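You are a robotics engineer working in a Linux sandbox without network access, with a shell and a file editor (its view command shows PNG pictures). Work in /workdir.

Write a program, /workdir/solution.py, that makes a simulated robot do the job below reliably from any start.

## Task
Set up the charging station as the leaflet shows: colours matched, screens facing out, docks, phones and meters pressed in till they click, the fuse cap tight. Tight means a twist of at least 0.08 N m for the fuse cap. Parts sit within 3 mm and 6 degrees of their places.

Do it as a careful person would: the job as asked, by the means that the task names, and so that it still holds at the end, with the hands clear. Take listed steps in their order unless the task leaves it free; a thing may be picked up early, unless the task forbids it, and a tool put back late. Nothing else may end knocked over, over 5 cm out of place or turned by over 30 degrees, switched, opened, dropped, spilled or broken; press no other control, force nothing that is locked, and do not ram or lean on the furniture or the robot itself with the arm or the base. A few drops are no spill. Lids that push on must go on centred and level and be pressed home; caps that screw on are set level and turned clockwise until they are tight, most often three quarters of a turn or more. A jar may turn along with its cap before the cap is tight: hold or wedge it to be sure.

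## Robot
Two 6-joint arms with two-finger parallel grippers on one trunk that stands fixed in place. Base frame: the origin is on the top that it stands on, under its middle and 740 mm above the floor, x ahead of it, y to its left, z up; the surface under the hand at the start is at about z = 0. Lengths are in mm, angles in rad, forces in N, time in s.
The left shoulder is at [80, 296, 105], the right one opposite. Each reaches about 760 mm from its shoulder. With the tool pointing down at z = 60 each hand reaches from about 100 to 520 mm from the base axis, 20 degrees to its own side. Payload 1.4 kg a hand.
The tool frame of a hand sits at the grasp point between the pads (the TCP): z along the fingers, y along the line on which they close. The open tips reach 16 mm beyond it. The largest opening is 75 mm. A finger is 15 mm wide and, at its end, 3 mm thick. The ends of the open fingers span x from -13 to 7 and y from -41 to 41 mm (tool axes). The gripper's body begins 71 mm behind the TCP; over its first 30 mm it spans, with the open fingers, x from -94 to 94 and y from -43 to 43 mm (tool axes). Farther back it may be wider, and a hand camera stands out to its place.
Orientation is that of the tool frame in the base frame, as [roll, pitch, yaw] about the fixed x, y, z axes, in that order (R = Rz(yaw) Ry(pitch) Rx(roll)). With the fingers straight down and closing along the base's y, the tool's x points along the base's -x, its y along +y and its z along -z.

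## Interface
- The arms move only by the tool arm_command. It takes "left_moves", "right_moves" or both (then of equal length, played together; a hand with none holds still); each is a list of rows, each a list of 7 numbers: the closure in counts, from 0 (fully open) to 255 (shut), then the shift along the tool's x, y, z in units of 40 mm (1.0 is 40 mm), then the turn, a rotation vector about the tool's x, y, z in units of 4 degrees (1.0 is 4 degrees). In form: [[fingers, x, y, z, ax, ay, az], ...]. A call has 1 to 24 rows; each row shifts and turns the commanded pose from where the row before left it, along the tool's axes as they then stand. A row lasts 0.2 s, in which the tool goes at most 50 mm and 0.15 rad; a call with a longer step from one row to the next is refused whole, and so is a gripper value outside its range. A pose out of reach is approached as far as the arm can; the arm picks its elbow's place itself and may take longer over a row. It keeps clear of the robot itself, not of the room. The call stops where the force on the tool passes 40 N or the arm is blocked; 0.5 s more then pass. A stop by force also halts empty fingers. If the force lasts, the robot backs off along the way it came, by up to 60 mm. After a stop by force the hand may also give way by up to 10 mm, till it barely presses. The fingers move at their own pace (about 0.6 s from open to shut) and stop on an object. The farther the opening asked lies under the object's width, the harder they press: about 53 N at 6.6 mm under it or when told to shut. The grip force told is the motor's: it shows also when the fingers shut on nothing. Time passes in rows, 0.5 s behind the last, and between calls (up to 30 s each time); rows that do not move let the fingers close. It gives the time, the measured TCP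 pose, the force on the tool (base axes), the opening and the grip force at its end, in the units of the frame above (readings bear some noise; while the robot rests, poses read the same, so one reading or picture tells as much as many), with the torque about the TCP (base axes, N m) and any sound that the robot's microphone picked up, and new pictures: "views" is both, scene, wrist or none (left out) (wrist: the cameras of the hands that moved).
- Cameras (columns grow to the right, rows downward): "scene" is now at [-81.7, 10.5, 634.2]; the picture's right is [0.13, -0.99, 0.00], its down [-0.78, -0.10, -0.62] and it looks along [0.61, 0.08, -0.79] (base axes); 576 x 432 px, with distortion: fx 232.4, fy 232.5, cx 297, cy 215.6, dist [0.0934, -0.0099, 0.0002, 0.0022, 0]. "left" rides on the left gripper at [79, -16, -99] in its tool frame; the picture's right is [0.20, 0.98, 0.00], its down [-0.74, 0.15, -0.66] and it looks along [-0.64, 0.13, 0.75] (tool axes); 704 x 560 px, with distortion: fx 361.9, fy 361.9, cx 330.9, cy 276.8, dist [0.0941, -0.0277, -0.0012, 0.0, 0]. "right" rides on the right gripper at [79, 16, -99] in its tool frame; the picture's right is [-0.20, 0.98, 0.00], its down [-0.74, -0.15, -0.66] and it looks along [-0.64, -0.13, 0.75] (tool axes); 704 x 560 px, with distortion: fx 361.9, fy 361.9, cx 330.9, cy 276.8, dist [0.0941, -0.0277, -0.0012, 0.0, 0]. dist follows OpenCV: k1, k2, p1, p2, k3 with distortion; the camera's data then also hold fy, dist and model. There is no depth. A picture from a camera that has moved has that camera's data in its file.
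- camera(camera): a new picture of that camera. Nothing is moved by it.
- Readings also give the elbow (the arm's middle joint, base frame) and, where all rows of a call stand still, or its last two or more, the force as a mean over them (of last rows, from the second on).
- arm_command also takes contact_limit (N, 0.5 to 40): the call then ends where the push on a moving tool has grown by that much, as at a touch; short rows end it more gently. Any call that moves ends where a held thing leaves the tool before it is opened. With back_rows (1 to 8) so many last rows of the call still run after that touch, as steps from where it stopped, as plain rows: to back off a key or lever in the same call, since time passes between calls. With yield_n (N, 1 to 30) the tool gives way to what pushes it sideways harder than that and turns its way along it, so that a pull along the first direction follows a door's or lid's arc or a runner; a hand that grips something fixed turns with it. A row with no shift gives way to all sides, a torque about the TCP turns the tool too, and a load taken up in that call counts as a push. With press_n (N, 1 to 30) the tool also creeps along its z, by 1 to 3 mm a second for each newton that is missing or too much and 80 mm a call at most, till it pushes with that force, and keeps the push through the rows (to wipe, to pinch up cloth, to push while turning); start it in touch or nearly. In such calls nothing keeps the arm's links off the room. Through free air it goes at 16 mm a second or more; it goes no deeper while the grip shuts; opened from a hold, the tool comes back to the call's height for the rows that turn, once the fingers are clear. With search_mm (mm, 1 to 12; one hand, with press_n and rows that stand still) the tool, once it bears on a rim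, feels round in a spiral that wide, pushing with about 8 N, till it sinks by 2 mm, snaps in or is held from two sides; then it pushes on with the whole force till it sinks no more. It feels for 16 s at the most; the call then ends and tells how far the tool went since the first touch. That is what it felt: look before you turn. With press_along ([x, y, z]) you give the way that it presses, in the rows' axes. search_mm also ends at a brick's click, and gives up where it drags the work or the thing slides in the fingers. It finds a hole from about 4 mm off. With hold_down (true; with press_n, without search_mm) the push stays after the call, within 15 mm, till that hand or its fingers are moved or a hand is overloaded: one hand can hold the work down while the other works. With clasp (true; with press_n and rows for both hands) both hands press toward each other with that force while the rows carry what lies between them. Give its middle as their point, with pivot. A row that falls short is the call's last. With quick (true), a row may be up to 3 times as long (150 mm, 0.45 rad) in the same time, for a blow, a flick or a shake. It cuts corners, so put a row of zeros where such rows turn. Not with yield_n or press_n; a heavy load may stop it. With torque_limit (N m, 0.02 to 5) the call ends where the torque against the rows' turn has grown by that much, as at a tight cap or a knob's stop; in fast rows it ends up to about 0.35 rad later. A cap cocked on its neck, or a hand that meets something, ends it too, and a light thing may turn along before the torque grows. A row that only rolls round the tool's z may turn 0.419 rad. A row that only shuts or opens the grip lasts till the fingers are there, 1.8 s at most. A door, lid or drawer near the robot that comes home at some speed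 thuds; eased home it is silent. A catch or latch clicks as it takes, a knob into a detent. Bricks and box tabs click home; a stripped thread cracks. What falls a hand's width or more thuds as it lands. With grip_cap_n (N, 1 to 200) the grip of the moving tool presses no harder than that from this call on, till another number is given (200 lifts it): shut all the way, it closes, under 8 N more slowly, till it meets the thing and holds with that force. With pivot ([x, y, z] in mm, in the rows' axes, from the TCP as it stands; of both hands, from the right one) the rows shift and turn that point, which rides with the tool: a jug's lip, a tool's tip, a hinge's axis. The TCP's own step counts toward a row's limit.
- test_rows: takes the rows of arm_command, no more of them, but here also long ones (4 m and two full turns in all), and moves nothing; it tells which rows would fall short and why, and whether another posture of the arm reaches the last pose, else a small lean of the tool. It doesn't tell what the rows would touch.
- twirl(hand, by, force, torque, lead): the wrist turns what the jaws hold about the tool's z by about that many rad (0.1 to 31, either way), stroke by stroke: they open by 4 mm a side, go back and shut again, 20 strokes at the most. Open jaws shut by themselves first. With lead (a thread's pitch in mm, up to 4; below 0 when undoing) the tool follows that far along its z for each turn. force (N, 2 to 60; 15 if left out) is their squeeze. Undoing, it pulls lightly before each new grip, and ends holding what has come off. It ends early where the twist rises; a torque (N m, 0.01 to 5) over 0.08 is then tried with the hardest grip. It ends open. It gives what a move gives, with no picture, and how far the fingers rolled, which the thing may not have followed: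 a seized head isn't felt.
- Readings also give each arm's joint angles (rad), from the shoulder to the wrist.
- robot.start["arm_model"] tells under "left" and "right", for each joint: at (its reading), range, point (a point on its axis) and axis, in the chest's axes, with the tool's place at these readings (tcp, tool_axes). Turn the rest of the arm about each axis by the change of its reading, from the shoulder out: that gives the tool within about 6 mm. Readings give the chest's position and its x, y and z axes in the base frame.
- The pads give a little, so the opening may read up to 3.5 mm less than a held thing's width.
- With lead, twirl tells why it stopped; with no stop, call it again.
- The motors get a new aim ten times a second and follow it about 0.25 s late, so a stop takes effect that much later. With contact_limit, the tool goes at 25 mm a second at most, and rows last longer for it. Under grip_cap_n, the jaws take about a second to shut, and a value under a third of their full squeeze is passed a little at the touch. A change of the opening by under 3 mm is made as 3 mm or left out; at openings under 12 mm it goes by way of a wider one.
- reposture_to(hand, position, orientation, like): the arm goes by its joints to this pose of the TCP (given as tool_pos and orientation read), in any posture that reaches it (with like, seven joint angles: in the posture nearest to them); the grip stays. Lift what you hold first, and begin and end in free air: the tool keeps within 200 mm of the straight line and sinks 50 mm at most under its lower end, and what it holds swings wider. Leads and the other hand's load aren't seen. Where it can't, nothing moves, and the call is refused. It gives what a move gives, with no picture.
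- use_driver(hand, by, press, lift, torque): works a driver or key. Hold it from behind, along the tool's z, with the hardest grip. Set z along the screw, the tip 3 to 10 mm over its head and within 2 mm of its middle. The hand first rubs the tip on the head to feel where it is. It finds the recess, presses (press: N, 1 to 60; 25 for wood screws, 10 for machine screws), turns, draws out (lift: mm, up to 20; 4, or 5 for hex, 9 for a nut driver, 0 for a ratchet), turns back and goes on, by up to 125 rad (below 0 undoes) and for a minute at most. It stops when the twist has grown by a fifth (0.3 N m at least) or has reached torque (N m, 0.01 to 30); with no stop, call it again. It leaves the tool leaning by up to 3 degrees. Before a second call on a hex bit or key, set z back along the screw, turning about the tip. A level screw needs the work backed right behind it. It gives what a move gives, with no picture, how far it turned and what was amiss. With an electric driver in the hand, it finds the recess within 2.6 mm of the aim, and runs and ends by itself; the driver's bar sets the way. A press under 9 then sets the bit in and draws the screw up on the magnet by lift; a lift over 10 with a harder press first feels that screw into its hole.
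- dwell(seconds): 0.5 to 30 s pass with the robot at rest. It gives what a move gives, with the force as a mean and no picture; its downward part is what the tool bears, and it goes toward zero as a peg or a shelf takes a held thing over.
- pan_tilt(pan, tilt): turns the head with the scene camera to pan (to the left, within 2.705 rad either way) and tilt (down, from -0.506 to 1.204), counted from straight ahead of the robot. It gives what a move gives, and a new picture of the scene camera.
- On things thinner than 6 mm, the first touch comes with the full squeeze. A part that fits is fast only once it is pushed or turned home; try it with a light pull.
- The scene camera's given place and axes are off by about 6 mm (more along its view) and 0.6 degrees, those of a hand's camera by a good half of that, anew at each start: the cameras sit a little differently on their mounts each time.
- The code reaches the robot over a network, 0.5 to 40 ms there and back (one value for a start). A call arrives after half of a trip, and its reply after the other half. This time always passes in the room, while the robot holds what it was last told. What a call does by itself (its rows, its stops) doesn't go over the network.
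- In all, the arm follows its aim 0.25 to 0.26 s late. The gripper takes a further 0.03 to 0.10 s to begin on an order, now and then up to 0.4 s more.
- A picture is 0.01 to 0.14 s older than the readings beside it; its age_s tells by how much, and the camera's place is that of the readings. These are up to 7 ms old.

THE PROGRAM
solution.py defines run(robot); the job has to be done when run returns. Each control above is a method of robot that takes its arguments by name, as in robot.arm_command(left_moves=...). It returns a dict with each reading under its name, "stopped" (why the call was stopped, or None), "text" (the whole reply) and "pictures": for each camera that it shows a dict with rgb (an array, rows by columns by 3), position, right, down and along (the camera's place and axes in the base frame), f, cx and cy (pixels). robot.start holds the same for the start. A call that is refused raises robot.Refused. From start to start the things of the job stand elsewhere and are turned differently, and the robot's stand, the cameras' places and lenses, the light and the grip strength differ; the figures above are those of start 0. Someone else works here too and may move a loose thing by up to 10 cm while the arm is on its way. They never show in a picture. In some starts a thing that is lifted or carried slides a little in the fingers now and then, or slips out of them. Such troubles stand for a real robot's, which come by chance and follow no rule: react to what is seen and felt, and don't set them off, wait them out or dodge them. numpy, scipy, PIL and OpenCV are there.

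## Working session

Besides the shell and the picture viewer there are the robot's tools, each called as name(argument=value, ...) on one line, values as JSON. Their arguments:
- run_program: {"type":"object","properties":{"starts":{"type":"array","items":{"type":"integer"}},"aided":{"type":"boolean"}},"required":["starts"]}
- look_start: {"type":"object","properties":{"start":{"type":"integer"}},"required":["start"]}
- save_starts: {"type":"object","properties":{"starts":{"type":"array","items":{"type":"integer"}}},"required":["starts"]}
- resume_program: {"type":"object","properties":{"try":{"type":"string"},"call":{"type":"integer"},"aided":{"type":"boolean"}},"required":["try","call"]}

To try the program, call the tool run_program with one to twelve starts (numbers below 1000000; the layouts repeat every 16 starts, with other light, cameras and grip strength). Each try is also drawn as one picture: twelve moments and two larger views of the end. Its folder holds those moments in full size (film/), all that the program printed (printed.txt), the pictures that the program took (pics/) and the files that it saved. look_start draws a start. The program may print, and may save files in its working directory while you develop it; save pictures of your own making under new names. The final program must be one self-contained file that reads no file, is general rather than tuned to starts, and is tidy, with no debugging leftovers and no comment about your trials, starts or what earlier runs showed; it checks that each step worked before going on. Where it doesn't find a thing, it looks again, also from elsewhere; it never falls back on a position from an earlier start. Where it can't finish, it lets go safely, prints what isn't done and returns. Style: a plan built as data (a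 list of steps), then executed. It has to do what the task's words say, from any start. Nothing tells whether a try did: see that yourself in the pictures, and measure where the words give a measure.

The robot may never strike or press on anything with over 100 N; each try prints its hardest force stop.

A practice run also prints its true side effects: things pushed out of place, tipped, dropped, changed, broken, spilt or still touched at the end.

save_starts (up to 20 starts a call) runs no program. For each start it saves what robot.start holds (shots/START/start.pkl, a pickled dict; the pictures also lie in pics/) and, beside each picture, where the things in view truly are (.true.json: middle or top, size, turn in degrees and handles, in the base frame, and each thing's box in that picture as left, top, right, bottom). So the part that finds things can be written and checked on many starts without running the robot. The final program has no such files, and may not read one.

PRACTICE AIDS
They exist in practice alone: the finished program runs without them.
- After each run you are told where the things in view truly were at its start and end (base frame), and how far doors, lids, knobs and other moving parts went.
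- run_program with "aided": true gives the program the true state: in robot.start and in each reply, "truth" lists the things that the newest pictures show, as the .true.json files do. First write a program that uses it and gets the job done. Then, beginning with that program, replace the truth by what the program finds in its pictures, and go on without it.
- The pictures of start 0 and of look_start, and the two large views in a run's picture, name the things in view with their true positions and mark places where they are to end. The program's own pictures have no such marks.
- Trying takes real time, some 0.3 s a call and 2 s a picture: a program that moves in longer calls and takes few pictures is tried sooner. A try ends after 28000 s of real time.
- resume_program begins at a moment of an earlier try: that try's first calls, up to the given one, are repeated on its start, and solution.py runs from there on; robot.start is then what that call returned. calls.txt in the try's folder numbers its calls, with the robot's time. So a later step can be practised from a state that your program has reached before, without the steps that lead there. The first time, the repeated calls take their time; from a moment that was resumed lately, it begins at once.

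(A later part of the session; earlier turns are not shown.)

View /workdir/v/a.png

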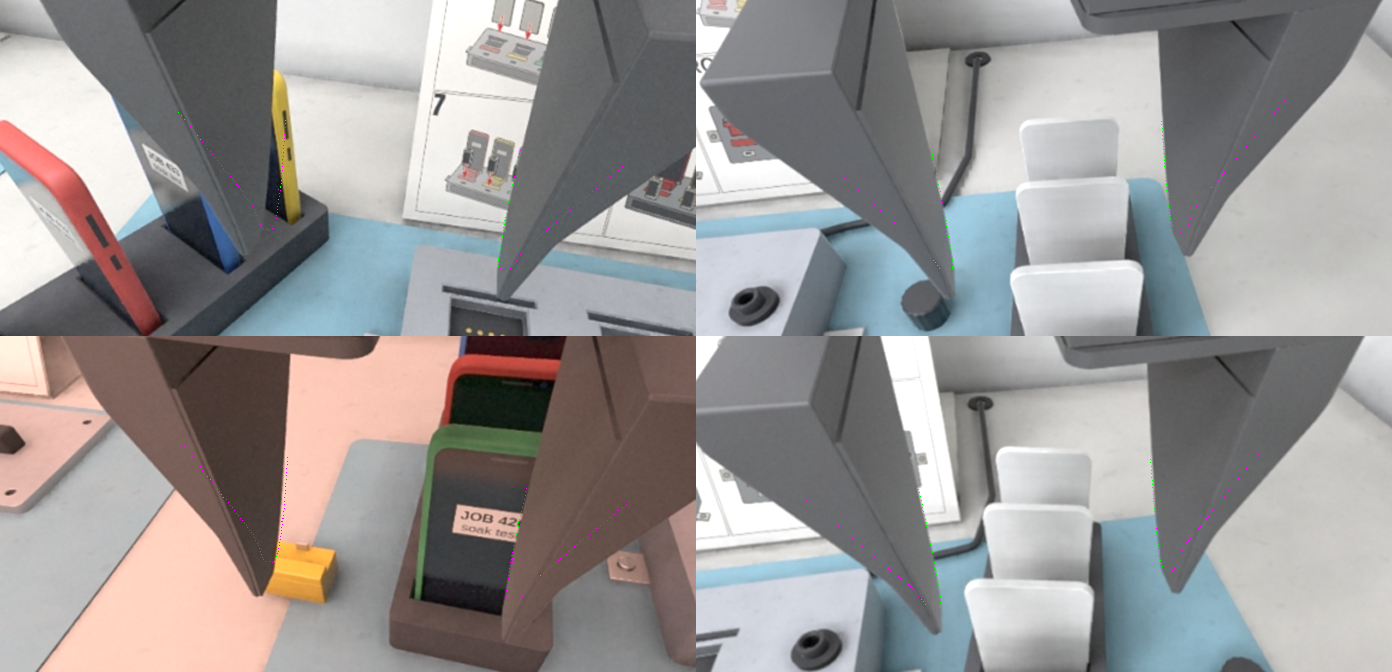

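```bash
cd /workdir && ls -la && wc -l src/*.py *.py
```

```text
total 152
drwxr-xr-x  9 agent agent  4096 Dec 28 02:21 .
drwxr-xr-x 22 root  root   4096 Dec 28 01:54 ..
drwxr-xr-x  2 agent agent  4096 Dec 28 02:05 __pycache__
-rw-r--r--  1 agent agent  2204 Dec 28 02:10 ba0.pkl
-rw-r--r--  1 agent agent  2730 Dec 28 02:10 ba0.py
-rw-r--r--  1 agent agent 13145 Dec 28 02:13 ba1.pkl
-rw-r--r--  1 agent agent  2323 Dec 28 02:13 ba1.py
-rw-r--r--  1 agent agent 47763 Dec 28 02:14 ba2.pkl
-rw-r--r--  1 agent agent  1068 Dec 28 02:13 ba2.py
-rw-r--r--  1 agent agent  2682 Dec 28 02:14 cal1.py
-rw-r--r--  1 agent agent  2573 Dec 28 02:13 dev.py
-rw-r--r--  1 agent agent  1490 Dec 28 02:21 fing.py
-rw-r--r--  1 agent agent  3129 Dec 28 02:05 kin.py
-rw-r--r--  1 agent agent   616 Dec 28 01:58 mont.py
drwxr-xr-x  2 agent agent  4096 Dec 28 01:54 pics
drwxr-xr-x  8 agent agent  4096 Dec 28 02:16 runs
drwxr-xr-x 18 agent agent  4096 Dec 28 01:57 shots
-rw-r--r--  1 agent agent  2631 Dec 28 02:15 solution.py
drwxr-xr-x  2 agent agent  4096 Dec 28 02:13 src
drwxr-xr-x  3 agent agent  4096 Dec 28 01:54 start0
drwxr-xr-x  2 agent agent  4096 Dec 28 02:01 v
-rw-r--r--  1 agent agent  1628 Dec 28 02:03 vis.py
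-rw-r--r--  1 agent agent  2168 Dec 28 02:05 xlib.py
    7 src/00_head.py
  146 src/10_geometry.py
  250 src/20_fit.py
   51 ba0.py
   41 ba1.py
   17 ba2.py
   46 cal1.py
   38 dev.py
   24 fing.py
   57 kin.py
   12 mont.py
   39 solution.py
   26 vis.py
   35 xlib.py
  789 total
```

```bash
cd /workdir && cat src/00_head.py src/10_geometry.py src/20_fit.py
```

```text
import itertools

import cv2
import numpy as np
from scipy.spatial import ConvexHull
from scipy.spatial.transform import Rotation

# ---------------------------------------------------------------- geometry

X, Y, Z = np.eye(3)
DOWN = np.diag([-1.0, 1.0, -1.0])


def rot(axis, angle):
    """Rotation matrix (or a stack of them) about a unit axis."""
    return Rotation.from_rotvec(np.multiply.outer(angle, np.asarray(axis, float))).as_matrix()


def pose(p=(0, 0, 0), R=None):
    T = np.eye(4)
    T[:3, 3] = p
    if R is not None:
        T[:3, :3] = R
    return T


def flat_pose(x, y, z, yaw=0.0):
    return pose((x, y, z), rot(Z, yaw))


def inv(T):
    return pose(-T[:3, :3].T @ T[:3, 3], T[:3, :3].T)


def apply(T, P):
    return np.asarray(P, float) @ T[:3, :3].T + T[:3, 3]


def shifted(T, by):
    return pose(T[:3, 3] + by, T[:3, :3])


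def step(d):
    """The pose that a shift and a rotation vector make."""
    return pose(d[:3], Rotation.from_rotvec(d[3:]).as_matrix())


def gap(A, B):
    """Shift and rotation vector from pose A to pose B, in A's axes."""
    D = inv(A) @ B
    return np.r_[D[:3, 3], Rotation.from_matrix(D[:3, :3]).as_rotvec()]


def between(A, B, share):
    return A @ step(gap(A, B) * share)


def yaw_of(T):
    return np.arctan2(T[1, 0], T[0, 0])


def lean_of(T):
    return np.arccos(np.clip(T[2, 2], -1, 1))


def wrap(a):
    return (a + np.pi) % (2 * np.pi) - np.pi


def norm(v):
    return np.linalg.norm(v, axis=-1)


def unit(v):
    v = np.asarray(v, float)
    return v / (norm(v)[..., None] + 1e-12)


def skew(v):
    return np.cross(np.eye(3), v)


def carry_over(T):
    """Turns a small motion of a frame into the motion of a pose T that rides on it."""
    R = T[:3, :3].T
    return np.block([[R, -R @ skew(T[:3, 3])], [np.zeros((3, 3)), R]])


def spread(mm, deg):
    """Covariance of a pose from its standard deviations along and about its axes."""
    return np.diag(np.r_[np.broadcast_to(mm, 3), np.radians(np.broadcast_to(deg, 3))] ** 2)


class Solid:
    """A convex body: the hull of some points. Its tone tells how its outline shows in a picture."""

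    def __init__(self, points, tone=None):
        hull = ConvexHull(np.asarray(points, float))
        self.points, self.tone = hull.points[hull.vertices], tone
        _, first, face = np.unique(hull.equations.round(4) + 0.0, axis=0, return_index=True, return_inverse=True)
        self.planes, face = hull.equations[first], face.ravel()
        ends, sides = [], []
        for i, (corners, others) in enumerate(zip(hull.simplices, hull.neighbors)):
            for k, j in enumerate(others):
                if j > i and face[i] != face[j]:
                    ends.append(hull.points[np.delete(corners, k)])
                    sides.append((face[i], face[j]))
        self.ends, self.sides = np.array(ends), np.array(sides)
        self.middle = (self.points.min(0) + self.points.max(0)) / 2
        self.radius = norm(self.points - self.middle).max()

    def hides(self, eye, P, grow=0.0):
        """Which of the points P lie behind or in this body, seen from eye."""
        n, d = self.planes[:, :3], self.planes[:, 3] - grow
        start, rate = n @ eye + d, (P - eye) @ n.T
        t = -start / np.where(abs(rate) < 1e-9, 1e-9, rate)
        enter = np.where(rate < -1e-9, t, 0).max(1)
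        leave = np.where(rate >= -1e-9, t, 1).min(1)
        return enter < np.minimum(leave, 1)

    def distance(self, P):
        return (P @ self.planes[:, :3].T + self.planes[:, 3]).max(-1)


def box(x, y, z, tone=None, bevel=0.0):
    """A block between the given bounds; a number stands for plus and minus that much."""
    bounds = [(-b, b) if np.isscalar(b) else b for b in (x, y, z)]
    corners = np.array(list(itertools.product(*bounds)), float)
    if bevel:
        inward = np.sign(corners.mean(0) - corners) * bevel
        corners = np.concatenate([corners + inward * (1 - axis) for axis in np.eye(3)])
    return Solid(corners, tone)


def rounded(a, b, r, n=3):
    """Outline of a rectangle with half sides a and b and round corners."""
    turns = [(k + i / n) * np.pi / 2 for k in range(4) for i in range(n + 1)]
    signs = np.repeat([(1, 1), (-1, 1), (-1, -1), (1, -1)], n + 1, axis=0)
    return signs * (a - r, b - r) + r * np.c_[np.cos(turns), np.sin(turns)]


def slab(axis, middle, a, b, half, r, bevel=0.0, tone=None):
    """A plate across the given axis, with round corners and bevelled rims."""
    layers = [(bevel, half), (0, half - bevel)]
    P = [np.insert(rounded(a - cut, b - cut, r - cut), axis, sign * h, axis=1)
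         for cut, h in layers for sign in (-1, 1)]
    return Solid(np.concatenate(P) + middle, tone)


def drum(radius, z, tone=None, at=(0, 0), sides=20):
    a = np.arange(sides) * 2 * np.pi / sides
    ring = at + radius * 1.005 * np.c_[np.cos(a), np.sin(a)]
    return Solid([(x, y, h) for x, y in ring for h in z], tone)
# ---------------------------------------------------------------- fitting shapes to pictures

# A tone is a mix of red, green and blue that rises from outside an edge to inside it.
# The fourth number is 1 where it may as well fall.
TONES = {
    "red": (0.8, -0.5, -0.3, 0), "yellow": (0.4, 0.4, -0.8, 0),
    "green": (-0.3, 0.8, -0.5, 0), "blue": (-0.1, -0.7, 0.8, 0),
    "dark": (-0.33, -0.34, -0.33, 0), "light": (0.5, 0.3, 0.2, 0), "any": (0.6, 0.25, 0.15, 1),
}


class Shape:
    """Convex bodies, and marks: lines on their faces as (end, end, inward, face normal, tone, chamfer)."""

    def __init__(self, solids, marks=()):
        self.solids, self.marks = list(solids), list(marks)

    def __add__(self, other):
        return Shape(self.solids + other.solids, self.marks + other.marks)

    def lines(self, eye):
        """The marks that face the eye and the outlines of the bodies."""
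        found = []
        for a, b, inward, normal, tone, chamfer in self.marks:
            sight = unit(eye - (a + b) / 2)
            if sight @ normal > 0.12:
                sunk = chamfer * ((normal - inward) if sight @ (normal + inward) < 0 else 0)
                found.append((a + sunk, b + sunk, inward, tone, -1))
        for i, solid in enumerate(self.solids):
            if solid.tone:
                facing = solid.planes[:, :3] @ eye + solid.planes[:, 3] > 0
                for a, b in solid.ends[facing[solid.sides[:, 0]] != facing[solid.sides[:, 1]]]:
                    found.append((a, b, solid.middle - a, solid.tone, i))
        return found


def frame_marks(middle, u, v, tone, chamfer=0.0):
    """The four sides of a rectangle with half sides u and v on a face with normal u x v."""
    middle, u, v = (np.array(w, float) for w in (middle, u, v))
    normal = unit(np.cross(u, v))
    middle = middle - chamfer * normal
    return [(middle + s * p - q, middle + s * p + q, -s * unit(p), normal, tone, chamfer)
            for p, q in ((u, v), (v, u)) for s in (-1, 1)]


class View:
    """A picture with its lens. T is the camera's pose and cov its doubt."""

    def __init__(self, picture, gains=None):
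        self.focus = np.array([picture["f"], picture.get("fy", picture["f"])], float)
        self.centre = np.array([picture["cx"], picture["cy"]], float)
        self.dist = np.array(picture.get("dist", np.zeros(5)), float)
        axes = np.array([picture["right"], picture["down"], picture["along"]], float).T
        self.T = self.read = pose(picture["position"], Rotation.from_matrix(axes).as_matrix())
        self.cov = np.zeros((6, 6))
        self.blinds = []
        rgb = np.asarray(picture["rgb"], np.float32)[..., :3]
        self.size = np.array(rgb.shape[1::-1])
        self.gains = self.balance(rgb) if gains is None else gains
        rgb = cv2.GaussianBlur(rgb, (0, 0), 0.6) * self.gains.astype(np.float32)
        self.image = rgb / np.float32(np.percentile(rgb[::6, ::6].mean(2), 85))

    @staticmethod
    def balance(rgb):
        """Gains that make the commonest bright, nearly grey colour grey."""
        px = cv2.blur(rgb, (5, 5))[::6, ::6].reshape(-1, 3) + 1
        px = np.log(px[px.mean(1) > np.percentile(px.mean(1), 45)])
        tint = px - px.mean(1, keepdims=True)
        cast = np.median(tint, 0)
        for width in (0.2, 0.1, 0.06):
            weight = np.exp(-(norm(tint - cast) / width) ** 2) + 1e-9
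            cast = weight @ tint / weight.sum()
        return np.exp(-cast)

    def lens(self, Q):
        """Pixels of points given in the camera's frame."""
        depth = np.maximum(Q[..., 2], 1e-3)
        x, y = np.clip(Q[..., 0] / depth, -1.5, 1.5), np.clip(Q[..., 1] / depth, -1.5, 1.5)
        k1, k2, p1, p2, k3 = self.dist
        r2 = x * x + y * y
        far = np.minimum(r2, 2.6)
        g = 1 + far * (k1 + far * (k2 + far * k3))
        bent = np.stack([x * g + 2 * p1 * x * y + p2 * (r2 + 2 * x * x),
                         y * g + p1 * (r2 + 2 * y * y) + 2 * p2 * x * y], -1)
        return bent * self.focus + self.centre

    def project(self, P):
        return self.lens(apply(inv(self.T), P))

    def rays(self, uv):
        uv = np.atleast_2d(np.asarray(uv, float))
        Q = np.c_[(uv - self.centre) / self.focus, np.ones(len(uv))]
        for _ in range(10):
            Q[:, :2] += 0.85 * (uv - self.lens(Q)) / self.focus
        return Q @ self.T[:3, :3].T

    def on_level(self, uv, z):
        ray = self.rays(uv)
        return self.T[:3, 3] + ray * ((z - self.T[2, 3]) / np.minimum(ray[:, 2], -1e-3))[:, None]

    def holds(self, uv, rim=3):
        return ((uv > rim) & (uv < self.size - 1 - rim)).all(-1)

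    def sample(self, uv, image=None):
        uv = np.asarray(uv, np.float32)
        image = self.image if image is None else image
        return cv2.remap(image, uv[..., 0], uv[..., 1], cv2.INTER_LINEAR, borderMode=cv2.BORDER_REPLICATE)

    def hidden(self, P, others=()):
        """Which points the hand's own body or other things, as (shape, pose, margin), hide."""
        eye, out = self.T[:3, 3], np.zeros(len(P), bool)
        sight = unit(P - eye)
        for shape, T, grow in [*self.blinds, *others]:
            back = inv(T)
            local_eye, local = apply(back, eye), apply(back, P)
            for solid in shape.solids:
                offset = apply(T, solid.middle) - eye
                near = ~out & (norm(np.cross(sight, offset)) < solid.radius + 2 * grow)
                if near.any():
                    out[near] = solid.hides(local_eye, local[near], grow)
        return out


class Edges:
    """Points on the lines of a shape that a view should show, and how they move with the shape's pose."""

    def __init__(self, view, shape, T, others, spacing):
        self.view, self.count = view, 0
        to_camera = inv(view.T) @ T
        eye = inv(to_camera)[:3, 3]
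        lines = shape.lines(eye)
        if not lines:
            return
        a, b, inward = (np.array([line[k] for line in lines]) for k in range(3))
        pixel = norm((a + b) / 2 - eye) / view.focus[0]
        length = norm(np.cross(b - a, unit(a - eye))) / pixel
        is_mark = np.array([line[4] < 0 for line in lines])
        counts = np.clip(np.round(length / spacing), length > 1.2, 60).astype(int)
        line = np.repeat(np.arange(len(lines)), counts)
        share = np.concatenate([(np.arange(n) + 0.5) / max(n, 1) for n in counts])
        trim = np.where(is_mark, np.minimum(1.5 / (length + 1e-6), 0.3), 0)[line]
        P = a[line] + (b - a)[line] * (trim + share * (1 - 2 * trim))[:, None]
        out = unit(np.cross((b - a)[line], P - eye))
        out *= -np.sign((out * inward[line]).sum(1))[:, None] * pixel[line, None]
        Q = apply(to_camera, P)
        keep = (Q[:, 2] > 20) & view.holds(view.lens(Q))
        self.total = len(P)
        owner = np.array([item[4] for item in lines])[line]
        tone = np.array([item[3] for item in lines])[line]
        for i, solid in enumerate(shape.solids):
            keep &= (owner == i) | ~solid.hides(eye, P + unit(eye - P) * np.where(owner < 0, 2.5, 0.3)[:, None])
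            if solid.tone:
                keep &= (owner == i) | (owner < 0) | (tone != solid.tone) | ~solid.hides(eye, eye + 3 * (P + 1.5 * out - eye))
        keep[keep] = ~view.hidden(apply(T, P[keep]), others)
        self.count = int(keep.sum())
        if not self.count:
            return
        P, Q, out, self.line, self.tone = P[keep], Q[keep], out[keep], line[keep], tone[keep]
        self.P, self.uv = P, view.lens(Q)
        R = to_camera[:3, :3]
        along = unit(view.lens(Q + 0.1 * unit(b - a)[self.line] @ R.T) - self.uv)
        self.normal = along[:, ::-1] * (1, -1)
        self.normal *= np.sign(((view.lens(Q + out @ R.T) - self.uv) * self.normal).sum(1))[:, None]
        slope = np.stack([((view.lens(Q + 0.01 * R[:, k]) - self.uv) * self.normal).sum(1) for k in range(3)], 1) * 100
        self.J = np.c_[slope, np.cross(P, slope)]
        self.weight = 1 / np.sqrt(np.bincount(self.line)[self.line] * 0.25 + 1)

    def strength(self, reach):
        """How much of the expected edge there is at each whole pixel from -reach to reach outward."""
        s = np.arange(-reach - 1, reach + 2)[None, :, None]
        line = self.uv[:, None] + s * self.normal[:, None]
        along = (self.normal[:, ::-1] * (1, -1))[:, None]
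        colours = sum(self.view.sample(line + k * along) for k in (-1, 0, 1)) / 3
        mix = np.array([TONES[t] for t in self.tone])
        level = np.einsum("nsc,nc->ns", colours, mix[:, :3])
        drop = (level[:, :-2] - level[:, 2:]) / np.sqrt(np.maximum(colours[:, 1:-1].mean(2), 0.03) + 0.1)
        drop = np.where(mix[:, 3:] > 0, abs(drop), drop)
        return np.maximum(drop, 0) * self.view.holds(line[:, 1:-1], 0)

    def nearest(self, reach):
        """Offset and trust of the best edge within reach of each point."""
        S = self.strength(reach + 1)
        s = np.arange(-reach, reach + 1)
        peak = (S[:, 1:-1] >= S[:, :-2]) & (S[:, 1:-1] >= S[:, 2:])
        k = (S[:, 1:-1] * peak / (1 + (s / (0.6 * reach)) ** 2)).argmax(1)
        i = np.arange(len(S))
        before, top, after = S[i, k], S[i, k + 1], S[i, k + 2]
        offset = s[k] + np.clip(0.5 * (before - after) / np.minimum(before - 2 * top + after, -1e-6), -0.6, 0.6)
        return offset, peak[i, k] * top ** 2 / (top ** 2 + 0.05 ** 2)


class Fit:
    """The pose of a shape that suits a view best. support is the share of its edges that were found."""

    def __init__(self, view, shape, T, cov, others=(), search=True):
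        self.view, self.shape, self.others = view, shape, others
        self.guess, self.prior = T, np.linalg.inv(cov + 1e-10 * np.eye(6))
        self.T, self.cov, self.info = T, cov, np.zeros((6, 6))
        self.count, self.support, self.seen = 0, 0.0, 0.0
        if search:
            self.search(cov)
            self.search(cov * 0.15)
        for reach, width in ((4, 1.5), (2, 0.7), (2, 0.45)):
            self.refine(reach, width)

    def search(self, cov):
        """Tries many poses within the doubt and closes in on those that lie on the most edges."""
        edges = Edges(self.view, self.shape, self.T, self.others, 4.0)
        if edges.count < 6:
            return
        root = np.linalg.cholesky(cov + 1e-10 * np.eye(6))
        J = (edges.J @ root).astype(np.float32)
        sway = np.percentile(norm(J), 90)
        reach = int(np.clip(3 * sway + 2, 4, 70))
        S = edges.strength(reach)
        S = (S ** 2 / (S ** 2 + 0.08 ** 2) * edges.weight[:, None] ** 0.5).astype(np.float32)
        start = np.linalg.solve(root, gap(self.guess, self.T))
        rows = (np.arange(edges.count) * (2 * reach + 1))[None]
        chance = np.random.default_rng(0)
        tries = chance.standard_normal((1500, 6)) * chance.uniform(0.3, 1.4, (1500, 1))
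        tries[0] = 0
        prior = root.T @ self.prior @ root
        for blur in np.geomspace(max(sway / 3, 0.8), 0.6, 5):
            soft = np.maximum(cv2.GaussianBlur(S, (2 * int(2.5 * blur) + 1, 1), blur) * (1 + blur / 2) ** 0.7, 0.7 * S)
            soft[:, [0, -1]] = 0
            at = np.clip(np.rint(tries.astype(np.float32) @ J.T) + reach, 0, 2 * reach).astype(int)
            far = ((tries + start) @ prior * (tries + start)).sum(1)
            score = soft.ravel()[rows + at].mean(1) - 0.002 * far
            best = tries[np.argsort(-score)[:20]]
            shape = np.linalg.cholesky(np.linalg.inv(J.T @ J / (edges.count * (0.5 * blur) ** 2) + 4 * np.eye(6)))
            tries = np.r_[best, best[chance.integers(0, 20, 500)] + chance.standard_normal((500, 6)) @ shape.T]
        self.T = self.T @ step(root @ best[0])

    def refine(self, reach, width):
        edges = self.edges = Edges(self.view, self.shape, self.T, self.others, 2.5)
        self.count = edges.count
        if edges.count < 6:
            self.support = 0.0
            return
        offset, trust = edges.nearest(reach)
        drift, d = gap(self.guess, self.T), np.zeros(6)
        for _ in range(5):
            miss = offset - edges.J @ d
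            w = trust * edges.weight ** 2 / (1 + (miss / width) ** 2) ** 2 / 0.3 ** 2
            self.info = edges.J.T @ (w[:, None] * edges.J)
            self.cov = np.linalg.inv(self.info + self.prior)
            d = self.cov @ (edges.J.T @ (w * offset) - self.prior @ drift)
        self.T = self.T @ step(d)
        self.found = (abs(offset - edges.J @ d) < 1.0) & (trust > 0.3)
        self.support, self.seen = self.found.mean(), edges.count / edges.total
```

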